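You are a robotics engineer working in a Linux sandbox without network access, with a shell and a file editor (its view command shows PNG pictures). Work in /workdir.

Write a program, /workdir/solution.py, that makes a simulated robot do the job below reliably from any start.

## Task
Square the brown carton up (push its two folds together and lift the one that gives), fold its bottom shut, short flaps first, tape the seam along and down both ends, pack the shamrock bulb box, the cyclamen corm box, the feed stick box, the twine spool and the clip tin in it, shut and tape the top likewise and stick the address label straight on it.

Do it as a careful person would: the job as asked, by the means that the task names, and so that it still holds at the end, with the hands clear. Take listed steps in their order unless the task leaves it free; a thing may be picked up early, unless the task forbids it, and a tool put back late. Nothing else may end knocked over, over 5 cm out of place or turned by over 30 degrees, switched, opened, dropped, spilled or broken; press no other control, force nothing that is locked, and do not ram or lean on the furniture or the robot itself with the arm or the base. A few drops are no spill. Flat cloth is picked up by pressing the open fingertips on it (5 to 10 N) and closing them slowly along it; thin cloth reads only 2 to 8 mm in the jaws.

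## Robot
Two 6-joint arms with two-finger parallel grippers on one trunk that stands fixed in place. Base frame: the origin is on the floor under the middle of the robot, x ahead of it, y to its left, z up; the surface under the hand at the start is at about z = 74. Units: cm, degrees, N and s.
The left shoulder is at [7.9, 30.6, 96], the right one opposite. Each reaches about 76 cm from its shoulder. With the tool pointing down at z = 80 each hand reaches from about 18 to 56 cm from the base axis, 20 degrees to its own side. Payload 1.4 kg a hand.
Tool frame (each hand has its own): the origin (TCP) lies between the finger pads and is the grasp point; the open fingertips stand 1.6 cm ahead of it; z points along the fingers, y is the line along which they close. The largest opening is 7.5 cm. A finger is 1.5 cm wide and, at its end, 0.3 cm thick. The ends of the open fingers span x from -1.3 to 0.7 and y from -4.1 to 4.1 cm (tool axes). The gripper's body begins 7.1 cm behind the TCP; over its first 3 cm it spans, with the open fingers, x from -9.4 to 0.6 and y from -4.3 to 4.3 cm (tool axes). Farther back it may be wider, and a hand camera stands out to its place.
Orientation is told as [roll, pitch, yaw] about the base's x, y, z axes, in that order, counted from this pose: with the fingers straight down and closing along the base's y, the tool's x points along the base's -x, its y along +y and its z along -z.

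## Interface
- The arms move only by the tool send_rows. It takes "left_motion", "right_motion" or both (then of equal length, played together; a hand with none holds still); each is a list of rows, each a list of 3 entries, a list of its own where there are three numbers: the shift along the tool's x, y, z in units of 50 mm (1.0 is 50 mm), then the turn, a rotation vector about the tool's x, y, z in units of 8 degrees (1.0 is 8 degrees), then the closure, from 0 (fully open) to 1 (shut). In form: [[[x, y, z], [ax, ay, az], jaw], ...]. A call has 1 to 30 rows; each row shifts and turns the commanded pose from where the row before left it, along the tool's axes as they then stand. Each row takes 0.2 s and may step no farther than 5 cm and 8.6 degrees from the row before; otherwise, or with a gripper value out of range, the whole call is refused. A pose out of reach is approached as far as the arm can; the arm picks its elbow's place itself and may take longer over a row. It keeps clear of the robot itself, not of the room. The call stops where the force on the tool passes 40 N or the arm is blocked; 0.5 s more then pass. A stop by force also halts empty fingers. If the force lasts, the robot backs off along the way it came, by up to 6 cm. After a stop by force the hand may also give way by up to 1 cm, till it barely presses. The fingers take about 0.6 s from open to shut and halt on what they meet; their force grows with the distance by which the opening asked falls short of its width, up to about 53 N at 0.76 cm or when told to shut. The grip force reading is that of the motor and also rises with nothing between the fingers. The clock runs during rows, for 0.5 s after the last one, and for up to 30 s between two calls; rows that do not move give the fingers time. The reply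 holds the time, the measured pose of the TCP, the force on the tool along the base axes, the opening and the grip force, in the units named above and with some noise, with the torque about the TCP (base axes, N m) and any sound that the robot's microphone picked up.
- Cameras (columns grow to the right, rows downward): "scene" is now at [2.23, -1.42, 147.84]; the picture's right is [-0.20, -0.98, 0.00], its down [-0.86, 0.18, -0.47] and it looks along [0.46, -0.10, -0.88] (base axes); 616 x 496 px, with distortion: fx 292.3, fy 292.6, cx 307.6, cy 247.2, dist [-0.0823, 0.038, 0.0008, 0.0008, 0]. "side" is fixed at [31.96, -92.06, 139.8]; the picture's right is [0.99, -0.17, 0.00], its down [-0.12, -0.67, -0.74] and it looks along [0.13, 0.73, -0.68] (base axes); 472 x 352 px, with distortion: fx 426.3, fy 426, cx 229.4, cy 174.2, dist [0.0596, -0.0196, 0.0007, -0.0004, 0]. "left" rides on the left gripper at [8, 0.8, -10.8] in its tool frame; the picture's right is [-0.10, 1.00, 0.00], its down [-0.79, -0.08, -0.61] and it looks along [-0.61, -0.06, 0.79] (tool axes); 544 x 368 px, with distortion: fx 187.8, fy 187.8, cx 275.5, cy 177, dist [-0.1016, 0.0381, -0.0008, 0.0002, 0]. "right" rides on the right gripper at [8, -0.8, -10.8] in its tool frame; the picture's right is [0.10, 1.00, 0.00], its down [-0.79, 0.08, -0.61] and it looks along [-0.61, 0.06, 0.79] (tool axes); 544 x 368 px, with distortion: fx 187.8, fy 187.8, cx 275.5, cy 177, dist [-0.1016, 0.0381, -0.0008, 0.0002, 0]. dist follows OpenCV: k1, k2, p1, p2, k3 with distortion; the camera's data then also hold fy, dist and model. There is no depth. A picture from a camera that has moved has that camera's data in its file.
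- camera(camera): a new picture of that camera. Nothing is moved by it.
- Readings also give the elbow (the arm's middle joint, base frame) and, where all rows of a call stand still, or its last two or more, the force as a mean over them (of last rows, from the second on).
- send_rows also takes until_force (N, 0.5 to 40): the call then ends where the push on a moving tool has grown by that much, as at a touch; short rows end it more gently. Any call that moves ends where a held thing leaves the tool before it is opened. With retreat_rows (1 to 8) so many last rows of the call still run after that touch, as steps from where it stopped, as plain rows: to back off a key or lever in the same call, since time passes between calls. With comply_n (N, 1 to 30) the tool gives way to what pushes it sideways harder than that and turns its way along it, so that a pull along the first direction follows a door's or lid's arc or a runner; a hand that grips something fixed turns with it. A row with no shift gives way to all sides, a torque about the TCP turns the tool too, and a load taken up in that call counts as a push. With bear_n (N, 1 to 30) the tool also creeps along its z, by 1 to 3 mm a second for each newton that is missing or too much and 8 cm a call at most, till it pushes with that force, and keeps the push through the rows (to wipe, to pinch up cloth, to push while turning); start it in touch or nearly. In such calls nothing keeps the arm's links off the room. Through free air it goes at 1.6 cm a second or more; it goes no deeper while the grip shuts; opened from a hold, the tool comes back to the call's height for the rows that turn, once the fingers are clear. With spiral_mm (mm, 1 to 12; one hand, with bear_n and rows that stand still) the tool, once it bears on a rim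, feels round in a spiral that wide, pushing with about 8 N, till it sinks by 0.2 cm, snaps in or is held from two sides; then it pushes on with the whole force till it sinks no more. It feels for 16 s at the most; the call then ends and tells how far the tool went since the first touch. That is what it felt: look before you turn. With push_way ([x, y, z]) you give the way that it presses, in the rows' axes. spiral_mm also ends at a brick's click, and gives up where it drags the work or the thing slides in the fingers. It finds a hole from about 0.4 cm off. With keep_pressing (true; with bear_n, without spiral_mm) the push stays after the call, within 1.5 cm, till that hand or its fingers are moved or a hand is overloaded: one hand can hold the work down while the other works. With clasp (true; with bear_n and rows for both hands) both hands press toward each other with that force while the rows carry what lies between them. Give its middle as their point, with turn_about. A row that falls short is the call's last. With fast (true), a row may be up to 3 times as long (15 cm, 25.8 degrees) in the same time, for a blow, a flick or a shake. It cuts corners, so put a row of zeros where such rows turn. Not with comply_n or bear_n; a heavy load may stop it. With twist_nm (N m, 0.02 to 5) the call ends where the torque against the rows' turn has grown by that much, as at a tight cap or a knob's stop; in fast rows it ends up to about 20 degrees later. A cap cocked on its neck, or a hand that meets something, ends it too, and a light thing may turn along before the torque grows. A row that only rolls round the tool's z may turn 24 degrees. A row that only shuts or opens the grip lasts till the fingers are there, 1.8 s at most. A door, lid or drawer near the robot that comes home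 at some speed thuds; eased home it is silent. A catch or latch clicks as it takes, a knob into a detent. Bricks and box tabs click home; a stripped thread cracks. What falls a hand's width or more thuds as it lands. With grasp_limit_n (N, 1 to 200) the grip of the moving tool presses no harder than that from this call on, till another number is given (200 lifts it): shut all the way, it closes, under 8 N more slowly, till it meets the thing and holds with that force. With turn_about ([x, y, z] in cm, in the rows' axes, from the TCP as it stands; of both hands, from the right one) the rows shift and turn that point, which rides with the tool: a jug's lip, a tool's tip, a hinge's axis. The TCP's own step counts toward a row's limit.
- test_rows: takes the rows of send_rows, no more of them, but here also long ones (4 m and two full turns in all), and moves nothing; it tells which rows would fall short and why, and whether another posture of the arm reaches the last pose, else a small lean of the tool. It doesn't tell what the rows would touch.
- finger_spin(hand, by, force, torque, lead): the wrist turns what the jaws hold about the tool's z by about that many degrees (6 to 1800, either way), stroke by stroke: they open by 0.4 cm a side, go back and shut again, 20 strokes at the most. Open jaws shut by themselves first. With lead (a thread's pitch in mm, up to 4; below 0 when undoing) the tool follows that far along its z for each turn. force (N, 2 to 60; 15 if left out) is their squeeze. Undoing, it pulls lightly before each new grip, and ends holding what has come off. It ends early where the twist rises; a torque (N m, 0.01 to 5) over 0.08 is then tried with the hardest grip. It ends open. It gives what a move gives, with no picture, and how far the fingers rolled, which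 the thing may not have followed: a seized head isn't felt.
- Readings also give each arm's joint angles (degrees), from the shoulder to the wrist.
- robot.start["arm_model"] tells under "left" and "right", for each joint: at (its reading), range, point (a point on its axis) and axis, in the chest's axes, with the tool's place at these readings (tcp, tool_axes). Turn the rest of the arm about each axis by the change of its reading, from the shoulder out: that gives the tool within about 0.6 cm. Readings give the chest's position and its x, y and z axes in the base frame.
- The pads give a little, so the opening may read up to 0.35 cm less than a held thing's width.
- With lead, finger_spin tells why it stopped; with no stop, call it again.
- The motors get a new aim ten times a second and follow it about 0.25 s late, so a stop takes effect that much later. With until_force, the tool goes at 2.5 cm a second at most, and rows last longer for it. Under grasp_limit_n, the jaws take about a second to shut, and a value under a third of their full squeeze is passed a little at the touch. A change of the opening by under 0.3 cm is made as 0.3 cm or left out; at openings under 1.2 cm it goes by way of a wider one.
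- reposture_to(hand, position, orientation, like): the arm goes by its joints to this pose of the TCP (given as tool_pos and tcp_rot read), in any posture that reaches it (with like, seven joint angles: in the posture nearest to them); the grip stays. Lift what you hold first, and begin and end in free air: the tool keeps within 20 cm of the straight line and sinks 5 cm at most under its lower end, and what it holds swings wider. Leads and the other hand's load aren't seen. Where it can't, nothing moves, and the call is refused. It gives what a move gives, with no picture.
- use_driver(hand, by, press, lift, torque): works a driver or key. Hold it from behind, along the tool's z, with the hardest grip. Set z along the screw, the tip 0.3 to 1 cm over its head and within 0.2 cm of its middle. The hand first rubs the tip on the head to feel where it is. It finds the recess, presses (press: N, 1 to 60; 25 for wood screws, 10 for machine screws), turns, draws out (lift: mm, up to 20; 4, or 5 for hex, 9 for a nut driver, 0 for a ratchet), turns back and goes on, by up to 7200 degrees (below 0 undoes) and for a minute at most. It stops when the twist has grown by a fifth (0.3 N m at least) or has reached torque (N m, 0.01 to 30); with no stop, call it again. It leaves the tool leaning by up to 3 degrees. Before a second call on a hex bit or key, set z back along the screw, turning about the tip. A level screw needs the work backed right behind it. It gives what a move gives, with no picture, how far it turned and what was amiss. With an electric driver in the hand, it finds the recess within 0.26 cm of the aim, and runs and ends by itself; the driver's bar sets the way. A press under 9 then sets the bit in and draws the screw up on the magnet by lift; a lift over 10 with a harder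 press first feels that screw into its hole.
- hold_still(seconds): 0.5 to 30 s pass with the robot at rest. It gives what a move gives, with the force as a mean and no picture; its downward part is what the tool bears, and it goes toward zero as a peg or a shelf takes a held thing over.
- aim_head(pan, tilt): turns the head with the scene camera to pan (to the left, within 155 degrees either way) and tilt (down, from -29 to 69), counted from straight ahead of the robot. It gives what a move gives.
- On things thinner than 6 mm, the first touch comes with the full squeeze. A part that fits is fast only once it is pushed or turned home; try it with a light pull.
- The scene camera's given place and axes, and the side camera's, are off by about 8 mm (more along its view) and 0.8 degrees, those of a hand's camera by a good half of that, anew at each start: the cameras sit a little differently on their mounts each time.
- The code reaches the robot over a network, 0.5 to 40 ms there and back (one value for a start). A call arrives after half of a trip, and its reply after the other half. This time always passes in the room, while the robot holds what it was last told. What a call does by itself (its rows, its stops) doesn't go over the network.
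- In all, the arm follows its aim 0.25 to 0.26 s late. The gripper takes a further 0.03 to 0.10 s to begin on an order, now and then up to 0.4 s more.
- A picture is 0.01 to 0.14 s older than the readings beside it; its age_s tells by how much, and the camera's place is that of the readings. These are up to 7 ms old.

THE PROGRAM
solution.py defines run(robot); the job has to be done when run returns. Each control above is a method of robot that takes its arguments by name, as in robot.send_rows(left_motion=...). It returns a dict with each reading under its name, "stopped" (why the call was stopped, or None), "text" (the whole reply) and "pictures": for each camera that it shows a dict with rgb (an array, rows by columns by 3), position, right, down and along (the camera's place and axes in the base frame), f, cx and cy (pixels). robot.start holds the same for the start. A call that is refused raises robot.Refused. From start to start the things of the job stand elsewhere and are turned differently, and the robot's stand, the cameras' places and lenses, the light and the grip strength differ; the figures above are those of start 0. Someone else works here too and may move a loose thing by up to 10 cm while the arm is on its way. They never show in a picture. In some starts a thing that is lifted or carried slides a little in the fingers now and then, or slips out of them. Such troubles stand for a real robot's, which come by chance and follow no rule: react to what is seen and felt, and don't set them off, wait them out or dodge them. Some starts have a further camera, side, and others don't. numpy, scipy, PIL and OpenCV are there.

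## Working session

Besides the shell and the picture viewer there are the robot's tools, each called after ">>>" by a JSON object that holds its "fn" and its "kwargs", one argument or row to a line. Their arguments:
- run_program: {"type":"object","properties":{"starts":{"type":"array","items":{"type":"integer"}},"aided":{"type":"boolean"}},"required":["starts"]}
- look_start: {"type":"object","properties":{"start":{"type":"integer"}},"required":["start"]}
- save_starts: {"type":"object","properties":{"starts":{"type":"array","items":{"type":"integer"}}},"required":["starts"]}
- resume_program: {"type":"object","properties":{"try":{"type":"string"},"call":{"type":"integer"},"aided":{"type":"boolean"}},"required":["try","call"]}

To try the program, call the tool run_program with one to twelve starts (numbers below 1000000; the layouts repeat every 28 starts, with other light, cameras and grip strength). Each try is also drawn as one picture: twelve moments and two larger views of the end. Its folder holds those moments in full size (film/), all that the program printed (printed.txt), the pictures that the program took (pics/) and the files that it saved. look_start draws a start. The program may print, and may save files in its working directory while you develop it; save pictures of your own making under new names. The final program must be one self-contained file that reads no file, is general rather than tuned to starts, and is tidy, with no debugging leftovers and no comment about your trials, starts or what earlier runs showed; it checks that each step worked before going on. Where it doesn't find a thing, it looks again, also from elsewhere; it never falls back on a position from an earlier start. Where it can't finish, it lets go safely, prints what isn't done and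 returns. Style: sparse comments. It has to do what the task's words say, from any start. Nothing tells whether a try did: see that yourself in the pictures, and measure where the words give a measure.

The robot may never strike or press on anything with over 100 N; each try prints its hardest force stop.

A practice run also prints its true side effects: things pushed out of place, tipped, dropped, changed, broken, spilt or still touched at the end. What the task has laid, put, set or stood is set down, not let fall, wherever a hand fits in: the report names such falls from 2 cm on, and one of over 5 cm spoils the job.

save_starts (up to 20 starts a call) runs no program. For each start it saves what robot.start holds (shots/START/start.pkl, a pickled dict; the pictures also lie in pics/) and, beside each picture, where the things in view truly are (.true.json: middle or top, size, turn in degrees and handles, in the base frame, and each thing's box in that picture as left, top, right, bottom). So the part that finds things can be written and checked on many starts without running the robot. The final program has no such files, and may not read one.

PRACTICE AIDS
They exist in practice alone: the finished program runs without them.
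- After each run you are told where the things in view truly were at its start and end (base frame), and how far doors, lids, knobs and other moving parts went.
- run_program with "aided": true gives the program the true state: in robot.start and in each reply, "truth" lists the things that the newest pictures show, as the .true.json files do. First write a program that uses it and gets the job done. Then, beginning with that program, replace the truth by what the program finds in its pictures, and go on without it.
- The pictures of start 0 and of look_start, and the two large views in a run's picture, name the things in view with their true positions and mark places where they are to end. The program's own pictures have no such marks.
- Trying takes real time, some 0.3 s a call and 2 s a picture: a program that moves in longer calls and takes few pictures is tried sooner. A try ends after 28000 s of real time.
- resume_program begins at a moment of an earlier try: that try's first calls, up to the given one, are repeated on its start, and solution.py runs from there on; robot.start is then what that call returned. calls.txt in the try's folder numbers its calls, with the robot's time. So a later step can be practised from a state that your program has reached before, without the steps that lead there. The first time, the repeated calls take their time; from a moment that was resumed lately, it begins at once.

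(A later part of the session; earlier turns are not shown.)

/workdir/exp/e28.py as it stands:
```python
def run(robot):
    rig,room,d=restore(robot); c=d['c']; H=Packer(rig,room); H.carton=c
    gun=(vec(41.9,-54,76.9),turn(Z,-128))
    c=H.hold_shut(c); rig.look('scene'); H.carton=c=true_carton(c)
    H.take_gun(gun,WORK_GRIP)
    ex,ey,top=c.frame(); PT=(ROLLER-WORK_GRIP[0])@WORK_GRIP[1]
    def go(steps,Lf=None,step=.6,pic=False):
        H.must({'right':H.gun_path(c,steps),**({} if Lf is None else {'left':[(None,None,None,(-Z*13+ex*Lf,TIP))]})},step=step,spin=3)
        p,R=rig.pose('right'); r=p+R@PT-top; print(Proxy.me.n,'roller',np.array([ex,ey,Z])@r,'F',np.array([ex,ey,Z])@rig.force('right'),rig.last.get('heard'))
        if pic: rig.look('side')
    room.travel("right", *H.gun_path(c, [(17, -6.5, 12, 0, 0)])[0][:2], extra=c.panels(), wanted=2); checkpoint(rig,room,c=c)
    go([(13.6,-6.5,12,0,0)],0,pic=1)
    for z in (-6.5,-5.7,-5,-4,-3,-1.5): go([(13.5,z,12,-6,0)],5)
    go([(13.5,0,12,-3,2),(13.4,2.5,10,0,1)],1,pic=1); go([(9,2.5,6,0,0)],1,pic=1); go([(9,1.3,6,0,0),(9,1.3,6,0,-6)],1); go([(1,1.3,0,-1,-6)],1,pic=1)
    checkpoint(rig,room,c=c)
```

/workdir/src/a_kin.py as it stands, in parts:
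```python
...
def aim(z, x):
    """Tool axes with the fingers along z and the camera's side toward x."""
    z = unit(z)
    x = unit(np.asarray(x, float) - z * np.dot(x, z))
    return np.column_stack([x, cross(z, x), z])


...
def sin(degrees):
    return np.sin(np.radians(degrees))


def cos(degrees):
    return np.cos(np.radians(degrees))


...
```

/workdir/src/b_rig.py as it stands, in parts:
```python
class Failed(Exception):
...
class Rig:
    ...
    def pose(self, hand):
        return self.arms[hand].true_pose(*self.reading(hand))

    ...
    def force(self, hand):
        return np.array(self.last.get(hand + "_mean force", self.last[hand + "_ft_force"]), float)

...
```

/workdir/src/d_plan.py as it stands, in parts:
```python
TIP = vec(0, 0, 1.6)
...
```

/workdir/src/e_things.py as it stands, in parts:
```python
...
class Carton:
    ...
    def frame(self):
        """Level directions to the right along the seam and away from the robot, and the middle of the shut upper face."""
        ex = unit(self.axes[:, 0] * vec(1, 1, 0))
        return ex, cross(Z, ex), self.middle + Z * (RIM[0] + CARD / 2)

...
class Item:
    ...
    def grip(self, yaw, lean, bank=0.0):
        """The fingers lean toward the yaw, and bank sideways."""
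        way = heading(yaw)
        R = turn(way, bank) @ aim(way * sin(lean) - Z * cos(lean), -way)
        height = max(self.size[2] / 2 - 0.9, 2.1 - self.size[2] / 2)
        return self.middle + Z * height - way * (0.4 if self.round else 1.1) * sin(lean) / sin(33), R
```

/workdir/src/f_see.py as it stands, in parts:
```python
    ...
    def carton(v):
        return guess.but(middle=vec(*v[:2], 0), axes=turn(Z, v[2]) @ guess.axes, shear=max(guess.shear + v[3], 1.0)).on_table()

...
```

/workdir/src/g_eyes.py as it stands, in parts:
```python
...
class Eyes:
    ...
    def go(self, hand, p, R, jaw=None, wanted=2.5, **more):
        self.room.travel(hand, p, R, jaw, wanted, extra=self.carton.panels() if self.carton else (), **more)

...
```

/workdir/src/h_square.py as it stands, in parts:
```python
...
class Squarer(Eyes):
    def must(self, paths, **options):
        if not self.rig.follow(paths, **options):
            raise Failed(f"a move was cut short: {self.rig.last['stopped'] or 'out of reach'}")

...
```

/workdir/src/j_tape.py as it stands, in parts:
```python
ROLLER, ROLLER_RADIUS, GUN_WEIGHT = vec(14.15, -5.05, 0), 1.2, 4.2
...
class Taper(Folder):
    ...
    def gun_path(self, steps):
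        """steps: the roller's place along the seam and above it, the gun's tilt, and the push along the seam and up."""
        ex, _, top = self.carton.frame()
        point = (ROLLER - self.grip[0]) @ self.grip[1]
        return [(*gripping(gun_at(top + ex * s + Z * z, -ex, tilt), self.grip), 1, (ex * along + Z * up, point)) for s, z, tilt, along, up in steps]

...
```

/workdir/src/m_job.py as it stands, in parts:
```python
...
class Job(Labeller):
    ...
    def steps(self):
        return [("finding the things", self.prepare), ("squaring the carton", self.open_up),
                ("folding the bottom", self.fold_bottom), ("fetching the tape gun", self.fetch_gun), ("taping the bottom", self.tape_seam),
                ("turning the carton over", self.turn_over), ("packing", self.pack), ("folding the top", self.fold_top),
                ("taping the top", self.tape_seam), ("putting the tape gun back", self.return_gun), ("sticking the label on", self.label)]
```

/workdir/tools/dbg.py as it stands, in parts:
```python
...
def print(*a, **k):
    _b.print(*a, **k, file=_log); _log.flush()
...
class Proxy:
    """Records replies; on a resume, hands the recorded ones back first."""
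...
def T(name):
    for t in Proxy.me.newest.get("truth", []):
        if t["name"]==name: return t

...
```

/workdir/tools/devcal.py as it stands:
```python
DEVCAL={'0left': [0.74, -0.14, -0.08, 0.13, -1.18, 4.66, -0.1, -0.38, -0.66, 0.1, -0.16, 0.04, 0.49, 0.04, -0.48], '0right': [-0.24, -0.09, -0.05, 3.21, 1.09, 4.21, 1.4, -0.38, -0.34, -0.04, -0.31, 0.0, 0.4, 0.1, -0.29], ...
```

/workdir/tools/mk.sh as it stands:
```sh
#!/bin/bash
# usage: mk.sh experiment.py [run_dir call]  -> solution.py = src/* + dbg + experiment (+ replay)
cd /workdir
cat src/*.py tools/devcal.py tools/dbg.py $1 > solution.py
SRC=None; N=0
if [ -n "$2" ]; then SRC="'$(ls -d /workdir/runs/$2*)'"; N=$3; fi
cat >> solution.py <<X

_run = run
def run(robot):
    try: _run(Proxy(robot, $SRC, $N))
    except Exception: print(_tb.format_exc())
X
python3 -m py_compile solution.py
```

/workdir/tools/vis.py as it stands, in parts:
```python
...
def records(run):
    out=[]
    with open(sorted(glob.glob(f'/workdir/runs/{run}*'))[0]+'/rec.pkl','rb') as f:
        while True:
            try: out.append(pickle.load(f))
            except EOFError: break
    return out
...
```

```bash
cd /workdir && cat tools/mont.py | head -20; cat runs/076_start4/printed.txt | tail -30 | cut -c1-400; python3 tools/mont.py v/a.png 2 1 runs/076_start4/film/06* runs/076_start4/film/07* runs/076_start4/film/08* runs/076_start4/film/10*; python3 -c "
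from PIL import Image; print(Image.open('/workdir/v/a.png').size)"
```

```text
import sys,glob
from PIL import Image, ImageDraw
# mont.py out cols scale [crop=l,t,r,b] files...
out,cols,scale=sys.argv[1],int(sys.argv[2]),float(sys.argv[3]); fs=sys.argv[4:]; crop=None
ims=[]
for f in fs:
    if f.startswith('crop='):
        crop=tuple(map(int,f[5:].split(','))) if f[5:] else None; continue
    im=Image.open(f).convert('RGB')
    if crop: im=im.crop(crop)
    im=im.resize((int(im.width*scale),int(im.height*scale)),Image.LANCZOS)
    ImageDraw.Draw(im).text((3,3),f.split('/')[-1][:-4],fill=(255,255,0)); ims.append(im)
w=max(i.width for i in ims);h=max(i.height for i in ims)
W=Image.new('RGB',(w*min(cols,len(ims)),h*((len(ims)+cols-1)//cols)))
for k,i in enumerate(ims): W.paste(i,((k%cols)*w,(k//cols)*h))
W.save(out)
(1280, 800)
```

View /workdir/v/a.png

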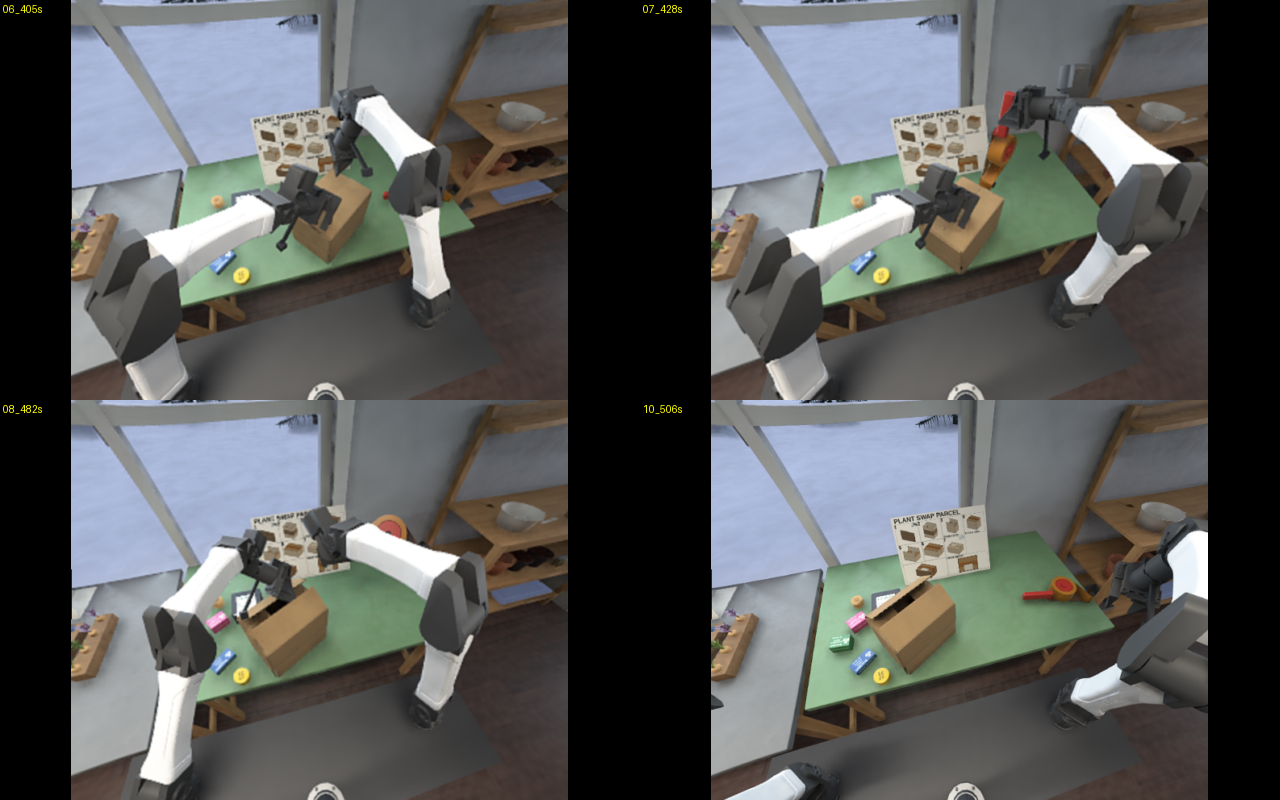

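```bash
cd /workdir; cat tools/heard.py; python3 tools/heard.py 076 2>&1 | tail -12; grep -l "rip" runs/*/log.txt | tr '\n' ' '
```

```text
exec(open('/workdir/tools/vis.py').read())
SK=("_tool_pos","_tcp_rot","_ft_force","_torque","_opening","_gripper_force","_joint angles","_elbow","chest ","head pan","clock","joints allow","mean force","stops so far")
run=sys.argv[1]; first=int(sys.argv[2]) if len(sys.argv)>2 else 0
for i,r in enumerate(records(run)):
    if r[0] in('send_rows','hold_still') and i>first:
        e=[l for l in r[2]['text'].split('\n') if l and not any(s in l for s in SK)]
        if e: print(i,'; '.join(e)[:150],end=' | ')
print()
167 heard: rip | 172 heard: snap | 175 the left forearm leant on something, up to 12 N | 197 left hand out of reach, approached as far as the arm can: row 3 (row 3: the arm can't take that pose from this posture; short by 0.4 cm and 2.0 degree | 
runs/049_start4/log.txt runs/050_start4/log.txt runs/051_start4/log.txt runs/052_start4/log.txt runs/053_start4/log.txt runs/057_start1/log.txt runs/057_start13/log.txt runs/057_start2/log.txt runs/057_start20/log.txt runs/069_start4/log.txt runs/073_start4/log.txt runs/076_start4/log.txt 
```

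```bash
cd /workdir && sed -n '/#164/,/#181/p' runs/076_start4/log.txt | cut -c1-260; sed -n 160,182p runs/076_start4/calls.txt | cut -c1-200
```

```text
#164 414s take_gun<tape_seam | r p[ 51.4 -52.2  81. ] e[ 0.1  0.  -0.6] a1 F[-0.  0. -4.] o2.17
#165 419s go<tape | r p[ 60.  -36.1 107.1] e[ 0.2 -0.  -0.3] a0 F[-2.  2. -5.] o2.17
#166 420s tape<tape_seam | r p[ 58.  -33.8 107.3] e[ 0.2 -0.5 -0.1] a1 F[ 2. -1. -3.] o2.17 | l p[39.4 -9.3 94.3] e[-0.4 -0.   0.1] a1 F[-1.  0. 12.] o7.48
     >> #167  heard: rip
#167 423s tape<tape_seam | r p[ 56.5 -31.3 110.9] e[-1.2  1.9  0. ] a8 F[ 1. -2. -7.] o2.17 | l p[ 40.  -10.1  94.4] e[ 0.3 -0.8  0.3] a3 F[-0.  1. 10.] o7.48
#168 428s tape<tape_seam | r p[ 54.6 -28.9 114.3] e[ 0.1 -0.2 -0.1] a1 F[ 2. -1. -3.] o2.17 | l p[39.8 -9.7 94.3] e[ 0.1 -0.4  0.1] a1 F[ 1.  0. 12.] o7.48
#169 433s tape<tape_seam | r p[ 49.1 -22.7 112. ] e[ 1.4 -2.8 -2.8] a8 F[ 4. -5. -3.] o2.17 | l p[39.8 -9.7 94.3] e[ 0.1 -0.4  0.1] a1 F[ 1.  1. 12.] o7.48
#170 436s let_go<tape | l p[38.9 -8.2 98. ] e[ 0.1 -0.1 -0.1] a1 F[-0.  0. -3.] o7.48
#171 442s go<approach | l p[44.7 -4.9 98.8] e[-0.5 -0.3  0.9] a2 F[ 7. -5.  2.] o0.0
     >> #172  heard: snap
#172 445s hold_aside<tape | l p[44.5 -4.3 92.7] e[-0.8  0.3 -1.3] a3 F[-4.  1. 12.] o0.0
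     >> #175  the left forearm leant on something, up to 12 N
#175 461s tape<tape_seam | r p[ 28.5   5.  106.1] e[ 0.5 -1.4  0.3] a4 F[-1.  0. -3.] o2.17
#176 464s tape<tape_seam | r p[ 29.2   3.1 100.8] e[ 1.1 -3.3 -0.6] a11 F[-0.  0. -3.] o2.17 | l p[44.5 -3.2 92.4] e[-0.8  1.4 -1.6] a5 F[-0. -1. 11.] o0.0
#177 467s tape<tape_seam | r p[ 33.6  -2.7 105.7] e[ 0.9 -2.9 -0.8] a10 F[-3.  0. -5.] o2.17 | l p[44.4 -3.2 92.3] e[-0.8  1.4 -1.7] a6 F[-1. -0. 10.] o0.0
#178 473s tape<tape_seam | r p[ 29.5   3.9 117. ] e[-0.2 -0.2  0.3] a1 F[ 0. -2. -6.] o2.17 | l p[44.6 -3.3 92.1] e[-0.6  1.3 -1.9] a6 F[-1.  0. 11.] o0.0
#179 476s let_go<tape | l p[44.2 -3.4 97.5] e[-0.2  0.  -0.5] a1 F[-1. -1. -1.] o0.0
#181 486s go<lay_gun | r p[ 50.9 -52.   80.9] e[-0.1 -0.   0.3] a0 F[-3.  1. -4.] o2.17
160 409.4 s send_rows
161 409.4 s camera
162 411.5 s send_rows
163 412.4 s send_rows
164 413.9 s send_rows
165 418.6 s send_rows
166 420.3 s send_rows
167 423.4 s send_rows
168 428.0 s send_rows
169 433.4 s send_rows
170 436.1 s send_rows
171 442.1 s send_rows
172 445.0 s send_rows
173 450.3 s send_rows
174 455.5 s send_rows
175 460.6 s send_rows
176 463.5 s send_rows
177 467.3 s send_rows
178 473.0 s send_rows
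179 475.8 s send_rows
180 481.9 s send_rows
181 486.5 s send_rows
182 487.8 s send_rows
```

```bash
cd /workdir && grep -v "^ *T:" runs/053_start4/log.txt | sed -n '/live from/,$p' | cut -c1-170 | head -70; grep -n "def tape" -A45 exp/e28.py | cut -c1-220 | head -5; grep -l "13.5" exp/e2*.py
```

```text
======== live from 327
329 roller [14.03 -0.12 -5.37] None
330 roller [13.28  0.09 -1.54] rip, snap, rip
331 roller [10.42  0.49  1.78] rip
332 roller [0.65 0.42 1.62] rip, rip, rip
aside left cost 0.1 margins [30] z [-0.19 -0.83 -0.53] [-0.19 -0.83 -0.53] x [-0.9   0.36 -0.25] [-0.9   0.36 -0.25]
338 roller [-14.04   0.03  -2.39] rip
339 roller [-13.58   0.09  -6.53] rip, snap, rip
#339 down l p[45.1 -8.5 85.2] e[-0.2  0.4 -0.2] rpy[-56. -13. -22.] er[0.8 0.9 0.6] F[ 0.4 -3.  12.5] m31 o0.0
#339 down r p[30.5  4.7 92.7] e[-0.1 -0.1  0.3] rpy[-81. -34.  99.] er[ 0.9 -0.6 -0.2] F[-2.7  3.   0.2] m26 o2.17
     >> None heard: rip, snap, rip
     carton [ 43.  -20.7  79.2] moved[ 0. -0.  0.] turned[-0.  0. -0.] shear 90 flaps [[90, 90, 90, 90], [90, 90, 90, 90]] (12 parts, res 0.1)
341 roller [-14.56   1.68  -5.16] None
342 roller [-18.91   0.08   3.37] snap
     carton [ 43.  -20.8  79.2] moved[ 0.  -0.1  0. ] turned[-0. -0.  0.] shear 90 flaps [[90, 90, 90, 90], [90, 90, 90, 90]] (10 parts, res 0.1)
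observe 19.676374292747454 [31.33  2.52 90.49]
checkpoint 357
exp/e20.py
exp/e21.py
exp/e24.py
exp/e28.py
```

```bash
cd /workdir && cat exp/e24.py | cut -c1-230; echo ------; cat exp/e28.py | cut -c1-230 | head -50; grep -v "^ *T:" runs/047_start4/log.txt | sed -n '/live from/,$p' | cut -c1-150 | head -40
```

```text
def run(robot):
    rig,room,d=restore(robot); c=d['c']; H=Taper(rig,room); H.carton=c
    ex,ey,top=c.frame(); PT=(ROLLER-WORK_GRIP[0])@WORK_GRIP[1]
    def go(steps,Lf=None,step=.6):
        H.must({'right':H.gun_path(c,steps),**({} if Lf is None else {'left':[(None,None,None,(-Z*13+ex*Lf,TIP))]})},step=step,spin=3)
    def pics(tag):
        rig.wait(.5); show(rig,tag); rig.look('scene'); true_carton(c)
        p,R=rig.pose('right'); r=p+R@PT-top; print('     roller',round(r@ex,1),round(r@ey,1),round(r[2],1))
    hold=H.hold_seam(c,-8,12)
    go([(13.6,-5.5,12,0,0)],0); go([(13.5,-5.5,12,-6,0),(13.5,-1.5,12,-6,2)],5); pics('up')
    go([(13.5,0,12,-3,2),(13.2,2.0,10,0,1),(11.8,2.0,8,0,0),(11.5,1.3,6,0,0)],1); pics('on')
    go([(11.5,1.3,6,0,-6),(0,1.3,0,-2,-6)],2); pics('mid')
    shut=c.folded({0:90,2:90,1:90,3:90})
    H.must({'left':[(None,None,None,NO_PUSH),(hold[-1][0]+Z*4-ex*2,)]},step=1)
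    end=[(-6,1.3,-15,0,-6),(-10.5,1.3,-35,0,-6),(-12.2,1.3,-45,0,-4),(-13.5,1.6,-50,0,0),(-14.8,.5,-54,0,0),(-14.8,-1.8,-55,0,0),(-13.5,-1.8,-55,0,0),(-13.5,-1.8,-55,6,0),(-13.5,-6,-55,6,-1)]
    H.hold_aside(shut,H.gun_path(c,[end[0],end[1],end[4],end[8]])); pics('aside'); checkpoint(rig,room,c=shut)
    go(end[:3]); pics('edge'); go(end[3:7]); go(end[7:8],-4); pics('wall'); go(end[8:],-4); pics('down'); checkpoint(rig,room,c=shut)
    go([(-13.5,-6,-42,5,0),(-14,-6,-28,4,0)],-3); pics('cut')
    go([(-14.2,-6,-28,0,0),(-18,-5,-28,0,0),(-19,4,-28,0,0)],0); pics('away')
    H.must({'left':[(None,None,None,NO_PUSH),(rig.goal['left'][0]+Z*4,)]},step=1)
    room.travel('right',*gripping(gun_at(top+ex*17+Z*4-ey*8,-ex,0),WORK_GRIP),extra=shut.panels())
    observe_any(room,'left',[top-ex*a+Z*b+ey*t for a in (26,30) for b in (6,10) for t in (0,-4)],top-ex*12-Z*2,shut.panels())
    rig.look('left'); pics('end'); checkpoint(rig,room,c=shut)
------
def run(robot):
    rig,room,d=restore(robot); c=d['c']; H=Packer(rig,room); H.carton=c
    gun=(vec(41.9,-54,76.9),turn(Z,-128))
    c=H.hold_shut(c); rig.look('scene'); H.carton=c=true_carton(c)
    H.take_gun(gun,WORK_GRIP)
    ex,ey,top=c.frame(); PT=(ROLLER-WORK_GRIP[0])@WORK_GRIP[1]
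    def go(steps,Lf=None,step=.6,pic=False):
        H.must({'right':H.gun_path(c,steps),**({} if Lf is None else {'left':[(None,None,None,(-Z*13+ex*Lf,TIP))]})},step=step,spin=3)
        p,R=rig.pose('right'); r=p+R@PT-top; print(Proxy.me.n,'roller',np.array([ex,ey,Z])@r,'F',np.array([ex,ey,Z])@rig.force('right'),rig.last.get('heard'))
        if pic: rig.look('side')
    room.travel("right", *H.gun_path(c, [(17, -6.5, 12, 0, 0)])[0][:2], extra=c.panels(), wanted=2); checkpoint(rig,room,c=c)
    go([(13.6,-6.5,12,0,0)],0,pic=1)
    for z in (-6.5,-5.7,-5,-4,-3,-1.5): go([(13.5,z,12,-6,0)],5)
    go([(13.5,0,12,-3,2),(13.4,2.5,10,0,1)],1,pic=1); go([(9,2.5,6,0,0)],1,pic=1); go([(9,1.3,6,0,0),(9,1.3,6,0,-6)],1); go([(1,1.3,0,-1,-6)],1,pic=1)
    checkpoint(rig,room,c=c)
======== live from 101
hold left cost 0.0 margins [40, 46, 50, 53] z [ 0.36 -0.53 -0.77] [ 0.36 -0.53 -0.77] x [-0.43  0.64 -0.64] [-0.43  0.64 -0.64]
#106 up l p[ 39.  -12.4  94.4] e[ 0.1 -0.1  0.1] rpy[ -0. -41. -56.] er[-0.6 -0.4 -0. ] F[-3.5  4.1 11.7] m54 o7.45
#106 up r p[ 55.9 -36.9 111. ] e[-0.   0.2  0.2] rpy[ 41. -71.  -5.] er[0.7 0.1 0.4] F[ 2.8 -4.6 -5.4] m31 o2.17
     carton [ 43.9 -19.7  87.6] moved[-0.  0. -0.] turned[0. 0. 0.] shear 90 flaps [[90, 90, 90, 90], [1, 0, 1, 0]] (8 parts, res 0.1)
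     roller 13.1 0.2 -1.2
#109 on l p[ 38.9 -12.2  94.3] e[0. 0. 0.] rpy[ -0. -40. -56.] er[-0.3 -0.  -0.1] F[ 0.5 -0.8 12.8] m53 o7.45
#109 on r p[ 53.7 -33.8 114.5] e[ 0.  -0.1  0.3] rpy[ 24. -74.  11.] er[ 0.5 -0.3  0.1] F[ 2.1 -1.2 -1.9] m36 o2.17
     carton [ 43.9 -19.7  87.6] moved[-0.  0. -0.] turned[0. 0. 0.] shear 90 flaps [[90, 90, 90, 90], [1, 0, 1, 0]] (8 parts, res 0.1)
     roller 11.5 0.1 1.6
#112 mid l p[ 38.9 -12.3  94.4] e[ 0.1 -0.1  0.1] rpy[ -0. -40. -56.] er[-0.4 -0.1 -0.1] F[-1.4  1.6 12.3] m53 o7.48
#112 mid r p[ 45.4 -21.6 114.7] e[-0.7  0.8 -0. ] rpy[ 11. -75.  24.] er[2.5 1.6 1.6] F[ 1.4 -1.1  3.4] m53 o2.17
     carton [ 43.9 -19.7  87.6] moved[-0.  0. -0.] turned[0. 0. 0.] shear 90 flaps [[90, 90, 90, 90], [1, 0, 1, 0]] (8 parts, res 0.1)
     roller -2.1 -0.2 1.5
aside left cost 0.0 margins [33] z [-0.04 -0.76 -0.65] [-0.04 -0.76 -0.65] x [-0.85  0.37 -0.38] [-0.85  0.37 -0.38]
#117 aside l p[44.6 -7.9 93.9] e[-0.   0.  -0.1] rpy[-46. -22. -24.] er[-0.4  0.2 -0. ] F[ 3.3 -1.9 15. ] m34 o0.0
#117 aside r p[ 45.4 -21.5 114.7] e[-0.7  0.9 -0. ] rpy[ 12. -75.  24.] er[2.6 1.7 1.7] F[ 0.2 -0.6  2.2] m53 o2.17
     carton [ 43.9 -19.7  87.6] moved[-0.  0.  0.] turned[ 0. -0. -0.] shear 90 flaps [[90, 87, 90, 90], [1, 0, 0, 0]] (8 parts, res 0.1)
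     roller -2.2 -0.2 1.5
checkpoint 118
#121 edge l p[44.6 -7.9 93.9] e[-0.   0.  -0.1] rpy[-46. -23. -24.] er[-0.4  0.1 -0. ] F[ 3.  -1.8 14.1] m34 o0.0
#121 edge r p[ 30.6   0.2 111.2] e[ 0.  -0.4  0.1] rpy[-76. -43. 103.] er[-0.4 -0.3 -0.4] F[ 0.5 -1.6 -0.2] m40 o2.17
     carton [ 43.9 -19.7  87.6] moved[-0.  0.  0.] turned[ 0. -0. -0.] shear 90 flaps [[90, 87, 90, 90], [1, 0, 1, 0]] (8 parts, res 0.1)
     roller -11.7 -0.3 1.5
#125 wall l p[44.5 -7.7 93.8] e[-0.1  0.2 -0.1] rpy[-45. -22. -24.] er[0.2 0.7 0.1] F[ 0.6 -2.9 12.3] m34 o0.0
#125 wall r p[ 28.3   3.9 105.5] e[-0.1 -0.  -0.1] rpy[-79. -33. 105.] er[-0.7  0.  -0.5] F[-3.   5.8 -3.3] m31 o2.17
     carton [ 44.  -19.8  87.6] moved[ 0.1 -0.   0. ] turned[0. 0. 1.] shear 90 flaps [[90, 87, 90, 90], [1, 0, 0, 0]] (8 parts, res 0.1)
     roller -13.4 -0.3 -1.8
#128 down l p[44.5 -7.7 93.8] e[-0.1  0.2 -0.1] rpy[-45. -22. -24.] er[0.2 0.7 0.1] F[ 0.6 -3.  12.4] m34 o0.0
#128 down r p[ 28.3   3.9 101.8] e[-0.1 -0.   0.3] rpy[-80. -33. 106.] er[-0.1 -0.4 -0.3] F[-3.3  4.6 -2. ] m31 o2.17
     carton [ 44.  -19.8  87.6] moved[ 0.1 -0.   0. ] turned[0. 0. 1.] shear 90 flaps [[90, 87, 90, 90], [1, 0, 0, 0]] (8 parts, res 0.1)
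     roller -13.4 -0.1 -5.6
checkpoint 129
#131 cut l p[44.5 -7.7 93.8] e[-0.1  0.2 -0.1] rpy[-45. -22. -23.] er[0.1 0.6 0.2] F[ 0.9 -2.6 12.6] m34 o0.0
#131 cut r p[ 32.9  -2.3 108. ] e[0.2 0.2 1.3] rpy[-69. -59.  98.] er[ 1.  -2.6 -0.3] F[-3.2  5.1 -1.3] m43 o2.17
     carton [ 44.1 -19.7  87.6] moved[0.2 0.  0. ] turned[0. 0. 1.] shear 90 flaps [[90, 87, 90, 90], [1, 0, 1, 0]] (8 parts, res 0.1)
     roller -13.8 1.2 -4.6
#134 away l p[44.6 -7.9 93.9] e[-0.1 -0.  -0.1] rpy[-46. -22. -23.] er[-0.2  0.4  0.1] F[-0.6  0.  12.8] m34 o0.0
#134 away r p[ 29.9   1.5 116.7] e[ 0.  -0.2  0. ] rpy[-65. -59.  95.] er[ 0.5 -0.2  0.4] F[-0.4 -1.  -4.9] m46 o2.17
     carton [ 44.1 -19.7  87.6] moved[0.2 0.  0. ] turned[0. 0. 1.] shear 90 flaps [[90, 87, 90, 90], [1, 0, 1, 0]] (8 parts, res 0.1)
```

```bash
cd /workdir && cat tools/vis.py | head -30 | cut -c1-200; cat > /tmp/a.py <<'X'
exec(open('/workdir/tools/vis.py').read())
R=records('076')
for i in (158,161,162,164,166,167,168,169,170,171,172,175,176,186):
    r=R[i]; print(i,r[0],list(r[2].get('pictures',{})),[(t['name'],t.get('centre'),t.get('yaw'),t.get('tilt')) for t in r[2].get('truth',[]) if 'gun' in t['name'] or t['name']=='brown carton'])
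X
python3 /tmp/a.py
```

```text
import json,sys,glob,pickle
import numpy as np, cv2
from PIL import Image, ImageDraw
for _f in sorted(glob.glob('/workdir/src/*.py')): exec(open(_f).read())
np.set_printoptions(precision=2,suppress=True,linewidth=200)
def load(f):
    d=json.load(open(f[:-4]+'.json')); d['rgb']=np.array(Image.open(f).convert('RGB')); return Camera(d)
def tri(obs):
    A=np.zeros((3,3));b=np.zeros(3)
    for c,px in obs:
        d=unit(c.rays(np.array(px,float))); M=np.eye(3)-np.outer(d,d); A+=M;b+=M@c.pos
    p=np.linalg.solve(A,b)
    return p,[np.round(c.project(p)-px,1) for c,px in obs]
def ortho(c,o,ex,ey,w,h,res=0.1):
    u,v=np.meshgrid(np.arange(0,w,res),np.arange(0,h,res))
    px=c.project(o+u[...,None]*ex+v[...,None]*ey).astype(np.float32)
    return cv2.remap(c.rgb,px[...,0],px[...,1],cv2.INTER_CUBIC)
def records(run):
    out=[]
    with open(sorted(glob.glob(f'/workdir/runs/{run}*'))[0]+'/rec.pkl','rb') as f:
        while True:
            try: out.append(pickle.load(f))
            except EOFError: break
    return out
def cam_of(rec,name=None):
    P=rec[2]['pictures']; d=dict(P[name] if name else list(P.values())[0]); d['rgb']=cv2.imdecode(d['rgb'],1); return Camera(d)
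def thing(rec,name):
    for t in rec[2].get('truth',[]):
        if t['name']==name: return t
def pose_of(rec,h): return np.array(rec[2][h+'_tool_pos']),rpy(*rec[2][h+'_tcp_rot'])
158 camera ['scene'] [('brown carton', [38.0, -21.3, 87.6], -54.0, 90)]
161 camera ['right'] [('brown carton', [38.0, -21.3, 87.6], -54.0, 90), ('red tape gun', [51.9, -58.4, 76.9], -100.0, 0)]
162 send_rows [] [('brown carton', [38.0, -21.3, 87.6], -54.0, 90), ('red tape gun', [51.9, -58.4, 76.9], -100.0, 0)]
164 send_rows [] [('brown carton', [38.0, -21.3, 87.6], -54.0, 90), ('red tape gun', [51.9, -58.6, 80.8], -101.0, 1)]
166 send_rows [] [('brown carton', [38.0, -21.3, 87.6], -54.0, 90), ('red tape gun', [58.1, -33.5, 99.9], 129.0, 89)]
167 send_rows [] [('brown carton', [35.2, -17.5, 87.6], -52.0, 90), ('red tape gun', [56.0, -30.6, 103.6], 133.0, 89)]
168 send_rows [] [('brown carton', [35.2, -17.5, 87.6], -52.0, 90), ('red tape gun', [54.9, -29.2, 106.9], 133.0, 89)]
169 send_rows [] [('brown carton', [33.2, -15.1, 87.6], -54.0, 90), ('red tape gun', [49.9, -24.8, 105.0], -104.0, 85)]
170 send_rows [] [('brown carton', [30.0, -10.7, 87.6], -56.0, 90), ('red tape gun', [47.8, -22.2, 104.0], -165.0, 83)]
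171 send_rows [] [('brown carton', [33.2, -6.9, 87.6], -58.0, 90), ('red tape gun', [47.4, -21.8, 103.8], -172.0, 83)]
172 send_rows [] [('brown carton', [35.4, -5.2, 87.6], -57.0, 90), ('red tape gun', [47.4, -21.7, 103.8], -172.0, 83)]
175 send_rows [] [('brown carton', [36.1, -3.0, 87.6], -61.0, 90), ('red tape gun', [31.8, -0.8, 103.4], -63.0, 88)]
176 send_rows [] [('brown carton', [35.7, -3.3, 87.6], -61.0, 90), ('red tape gun', [32.3, -2.9, 99.1], -66.0, 85)]
186 camera ['right'] [('brown carton', [36.4, -3.6, 87.6], -61.0, 90), ('red tape gun', [51.5, -58.1, 76.9], -100.0, 0)]
```

```bash
cd /workdir && cat > exp/x2.py <<'X'
exec_job=None
X
cat exp/job.py > exp/x2.py && cat >> exp/x2.py <<'X'
def _tape(self):
    rig=self.rig; ex,ey,top=self.carton.frame(); A=np.array([ex,ey,Z]); PT=(ROLLER-self.grip[0])@self.grip[1]
    def roll(steps,brace,down):
        self.must({"right":self.gun_path(steps),"left":[(None,None,None,(ex*brace-Z*down,TIP))]},step=0.6,spin=3)
        p,R=rig.pose('right'); pl,Rl=rig.pose('left'); c=np.array(T('brown carton')['centre'])
        print('   ',steps[-1],brace,down,'roller',A@(p+R@PT-top),'ltip',A@(pl+Rl@TIP-top),'lz',A@Rl[:,2],'lx',A@Rl[:,0],'ly',A@Rl[:,1],'carton',A@(c-top),'Fl',A@rig.force('left'))
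    self.go("right", *self.gun_path([(17, -5, 12, 0, 0)])[0][:2], wanted=2)
    roll([(13.6, -5, 12, 0, 0)], 0,13)
    for f in (2,3,4,5,6): roll([(13.5,-5,12,-f,0)],f-2,13)
    for f in (5,6,7,8,9,10): roll([(13.5,-5,12,-f,0)],f-3,20)
    raise Failed('end')
Taper.tape=_tape
X
tools/mk.sh exp/x2.py 076 166
```

```text
(no output)
```

>>> {"fn": "resume_program", "kwargs": {
  "try": "076_start4",
  "call": 166,
  "aided": true
}}

```text
start 4: the program ran to its end; ended at 432 s after 11 calls; force stops 0; side effects: parcel back bottom is still touched; parcel front bottom is still touched; sp gun is still touched; picture: runs/077_start4/film.png
truly, at the start (base frame, cm): brown carton middle [49.5, -6.5, 74.2], turned -90.0 degrees; shamrock bulb box middle [50.2, 33.1, 76.0], turned 86.0 degrees; brown carton inside top [45.0, -6.5, 82.8], turned -90.0 degrees; cyclamen corm box middle [58.4, 27.0, 76.0], turned 121.0 degrees; feed stick box middle [41.2, 25.3, 75.2], turned 130.0 degrees; twine spool middle [69.4, 27.5, 75.9], turned 145.0 degrees; clip tin middle [39.6, 13.8, 75.5], turned -174.0 degrees; address label middle [59.0, 14.0, 81.5], turned -90.0 degrees; brown carton front bottom flap middle [40.1, -6.5, 74.2], turned to 0.0 degrees (shut 90.0, open 0.0); brown carton left bottom flap middle [40.5, -3.0, 74.9], turned to 0.0 degrees (shut 90.0, open 0.0); brown carton back bottom flap middle [40.1, -23.5, 75.2], turned to 0.0 degrees (shut 90.0, open 0.0); brown carton left wall middle [49.5, -3.0, 74.9], turned to 2.0 degrees (shut 90.0, open 0.0); brown carton right bottom flap middle [40.5, -27.0, 74.5], turned to -0.0 degrees (shut 90.0, open 0.0); brown carton back wall middle [49.5, -23.5, 75.2], turned to 178.0 degrees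 (shut 90.0, open 0.0); spider plantlet middle [49.9, 73.3, 79.8], turned 90.0 degrees; brown carton right wall middle [49.5, -27.0, 74.5], turned to 2.0 degrees (shut 90.0, open 0.0)
truly, at the end (base frame, cm): brown carton middle [33.4, -15.6, 87.6], turned -51.0 degrees; shamrock bulb box middle [50.2, 33.1, 76.0], turned 86.0 degrees; cyclamen corm box middle [58.4, 27.0, 76.0], turned 121.0 degrees; feed stick box middle [41.2, 25.3, 75.2], turned 130.0 degrees; twine spool middle [69.4, 27.5, 75.9], turned 145.0 degrees; clip tin middle [33.7, 18.6, 75.5], turned 6.0 degrees; address label middle [59.0, 14.0, 81.5], turned -90.0 degrees; brown carton back bottom flap middle [43.6, -7.5, 92.7], turned to 90.3 degrees (shut 90.0, open 0.0); brown carton front bottom flap middle [36.8, -12.9, 92.7], turned to 90.3 degrees (shut 90.0, open 0.0); brown carton right bottom flap middle [45.2, -16.3, 92.3], turned to 90.0 degrees (shut 90.0, open 0.0); brown carton left bottom flap middle [35.2, -4.1, 92.3], turned to 90.0 degrees (shut 90.0, open 0.0); red tape gun middle [54.6, -29.4, 99.2], turned 136.0 degrees; brown carton back wall middle [47.0, -4.8, 87.6], turned to 90.5 degrees (shut 90.0, open 0.0); brown carton right wall middle [47.9, -19.6, 87.6], turned to 89.5 degrees (shut 90.0, open 0.0); brown carton left wall middle [32.5, -0.7, 87.6], turned to 89.5 degrees (shut 90.0, open 0.0); brown carton back top flap middle [46.9, -4.8, 78.3], turned to 0.8 degrees (shut 90.0, open 0.0)
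truly, parts that move: brown carton front bottom flap turns from 90 (shut) to 0 (open) degrees: 0 at the start, 0 to 90.3 on the way, 90.3 at the end; brown carton left bottom flap turns from 90 (shut) to 0 (open) degrees: 0 at the start, 0 to 90 on the way, 90 at the end; brown carton back bottom flap turns from 90 (shut) to 0 (open) degrees: 0 at the start, -1.3 to 90.3 on the way, 90.3 at the end; brown carton left wall turns from 90 (shut) to 0 (open) degrees: 2 at the start, 2 to 89.5 on the way, 89.5 at the end; brown carton right bottom flap turns from 90 (shut) to 0 (open) degrees: -0 at the start, -0 to 90 on the way, 90 at the end; brown carton back wall turns from 90 (shut) to 0 (open) degrees: 178 at the start, 90.5 to 178 on the way, 90.5 at the end; brown carton right wall turns from 90 (shut) to 0 (open) degrees: 2 at the start, 2 to 89.5 on the way, 89.5 at the end; brown carton right top flap turns from 90 (shut) to 0 (open) degrees: -0 at the start, -0 to -0 on the way, -0 at the end
```

```bash
cd /workdir; sed -n '/live from/,$p' runs/077_start4/log.txt | grep -v "^#" | cut -c1-260 | head -16;  grep ">>" runs/077_start4/log.txt | tail
```

```text
======== live from 166
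    (13.6, -5, 12, 0, 0) 0 13 roller [14.24 -0.04 -5.13] ltip [-7.92 -0.08  0.16] lz [ 0.71 -0.01 -0.7 ] lx [-0.7  -0.   -0.71] ly [ 0.    1.   -0.01] carton [-0.3  -8.34 -5.38] Fl [-0.94 -0.42 11.8 ]
    (13.5, -5, 12, -2, 0) 0 13 roller [13.98 -0.11 -5.1 ] ltip [-7.94 -0.07  0.17] lz [ 0.71 -0.01 -0.7 ] lx [-0.7  -0.   -0.71] ly [ 0.    1.   -0.01] carton [-0.3  -8.34 -5.38] Fl [-0.78 -0.54 13.6 ]
    (13.5, -5, 12, -3, 0) 1 13 roller [13.87  0.02 -5.16] ltip [-7.79 -0.    0.17] lz [ 0.71 -0.01 -0.7 ] lx [-0.7  -0.   -0.71] ly [ 0.    1.   -0.01] carton [-0.3  -8.34 -5.38] Fl [-0.84 -0.62 12.2 ]
    (13.5, -5, 12, -4, 0) 2 13 roller [13.71 -0.06 -5.07] ltip [-7.51 -0.18  0.15] lz [ 0.72 -0.01 -0.69] lx [-0.69 -0.   -0.72] ly [ 0.01  1.   -0.01] carton [-0.3  -8.34 -5.38] Fl [-4.3  0.1 10.2]
    (13.5, -5, 12, -5, 0) 3 13 roller [11.91 -0.24 -4.94] ltip [-7.09 -0.11  0.26] lz [ 0.73 -0.01 -0.68] lx [-0.68 -0.   -0.73] ly [ 0.01  1.   -0.01] carton [-1.96 -8.22 -5.38] Fl [ 1.56  0.08 10.4 ]
     >> #171  heard: rip
    (13.5, -5, 12, -6, 0) 4 13 roller [10.32 -0.55 -4.66] ltip [-6.79 -0.07  0.32] lz [ 0.74 -0.01 -0.67] lx [-0.67 -0.   -0.74] ly [ 0.    1.   -0.01] carton [-3.46 -8.23 -5.38] Fl [ 0.32 -0.24  9.8 ]
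    (13.5, -5, 12, -5, 0) 2 20 roller [10.43 -0.45 -4.85] ltip [-7.22  0.01 -0.27] lz [ 0.72 -0.01 -0.69] lx [-0.69 -0.   -0.72] ly [ 0.    1.   -0.01] carton [-3.46 -8.23 -5.38] Fl [ 1.74 -0.18 17.4 ]
    (13.5, -5, 12, -6, 0) 3 20 roller [10.31 -0.39 -4.73] ltip [-7.26 -0.01 -0.13] lz [ 0.73 -0.01 -0.69] lx [-0.69 -0.   -0.73] ly [ 0.    1.   -0.01] carton [-3.46 -8.23 -5.38] Fl [ 0.3 -0.6 17.6]
    (13.5, -5, 12, -7, 0) 4 20 roller [10.2  -0.37 -4.69] ltip [-7.13  0.03 -0.03] lz [ 0.73 -0.01 -0.68] lx [-0.68 -0.   -0.73] ly [ 0.    1.   -0.01] carton [-3.46 -8.23 -5.38] Fl [ 0.42 -0.94 16.8 ]
    (13.5, -5, 12, -8, 0) 5 20 roller [10.06 -0.43 -4.58] ltip [-6.94 -0.02 -0.  ] lz [ 0.73 -0.01 -0.68] lx [-0.68 -0.   -0.73] ly [ 0.    1.   -0.01] carton [-3.46 -8.23 -5.38] Fl [-1.68 -0.24 15.1 ]
    (13.5, -5, 12, -9, 0) 6 20 roller [ 7.94 -0.93 -4.4 ] ltip [-6.54 -0.14  0.05] lz [ 0.74 -0.01 -0.67] lx [-0.67 -0.   -0.74] ly [ 0.    1.   -0.01] carton [-5.64 -8.47 -5.38] Fl [ 2.16 -0.12 15.9 ]
    (13.5, -5, 12, -10, 0) 7 20 roller [ 5.98 -1.5  -3.86] ltip [-6.24 -0.01  0.07] lz [ 0.75 -0.01 -0.66] lx [-0.66 -0.   -0.75] ly [ 0.    1.   -0.01] carton [-7.62 -8.61 -5.38] Fl [-0.3 -0.4 15. ]
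Traceback (most recent call last):
  File "solution.py", line 2096, in run
     >> #171  heard: rip
```

```bash
cd /workdir && cp exp/job.py exp/x2.py && cat >> exp/x2.py <<'X'
_old=Taper.take_gun
def _t(self,grip):
    if Proxy.me.n<158: return _old(self,grip)
    rig=self.rig; ex,ey,top=self.carton.frame(); A=np.array([ex,ey,Z])
    p,R=rig.goal['left'][:2]; tip=p+R@TIP
    for lean in (45,40,33,25,15):
        R=aim(ex*sin(lean)-Z*cos(lean),-Z); p=tip-R@TIP
        self.must({'left':[(p,R,0,(-Z*13,TIP))]},step=.6,spin=3)
        out=[]
        for b in (4,-4,4,0):
            self.must({'left':[(p,R,0,(ex*b-Z*13,TIP)),()]},step=.6,spin=3)
            pl,Rl=rig.pose('left'); c=np.array(T('brown carton')['centre'])
            out.append(f"{(A@(pl+Rl@TIP-top)).round(1)} c{(A@(c-top))[0]:.1f} F{(A@rig.force('left')).round(0)}")
        print('  lean',lean,' | '.join(out),[T(f'brown carton {w} bottom flap')['now'] for w in ('front','back') if T(f'brown carton {w} bottom flap')])
    raise Failed('end')
Taper.take_gun=_t
X
tools/mk.sh exp/x2.py 076 159; sed -n 157,161p runs/076_start4/calls.txt
```

```text
157 404.7 s send_rows
158 404.7 s camera
159 404.9 s camera
160 409.4 s send_rows
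161 409.4 s camera
```

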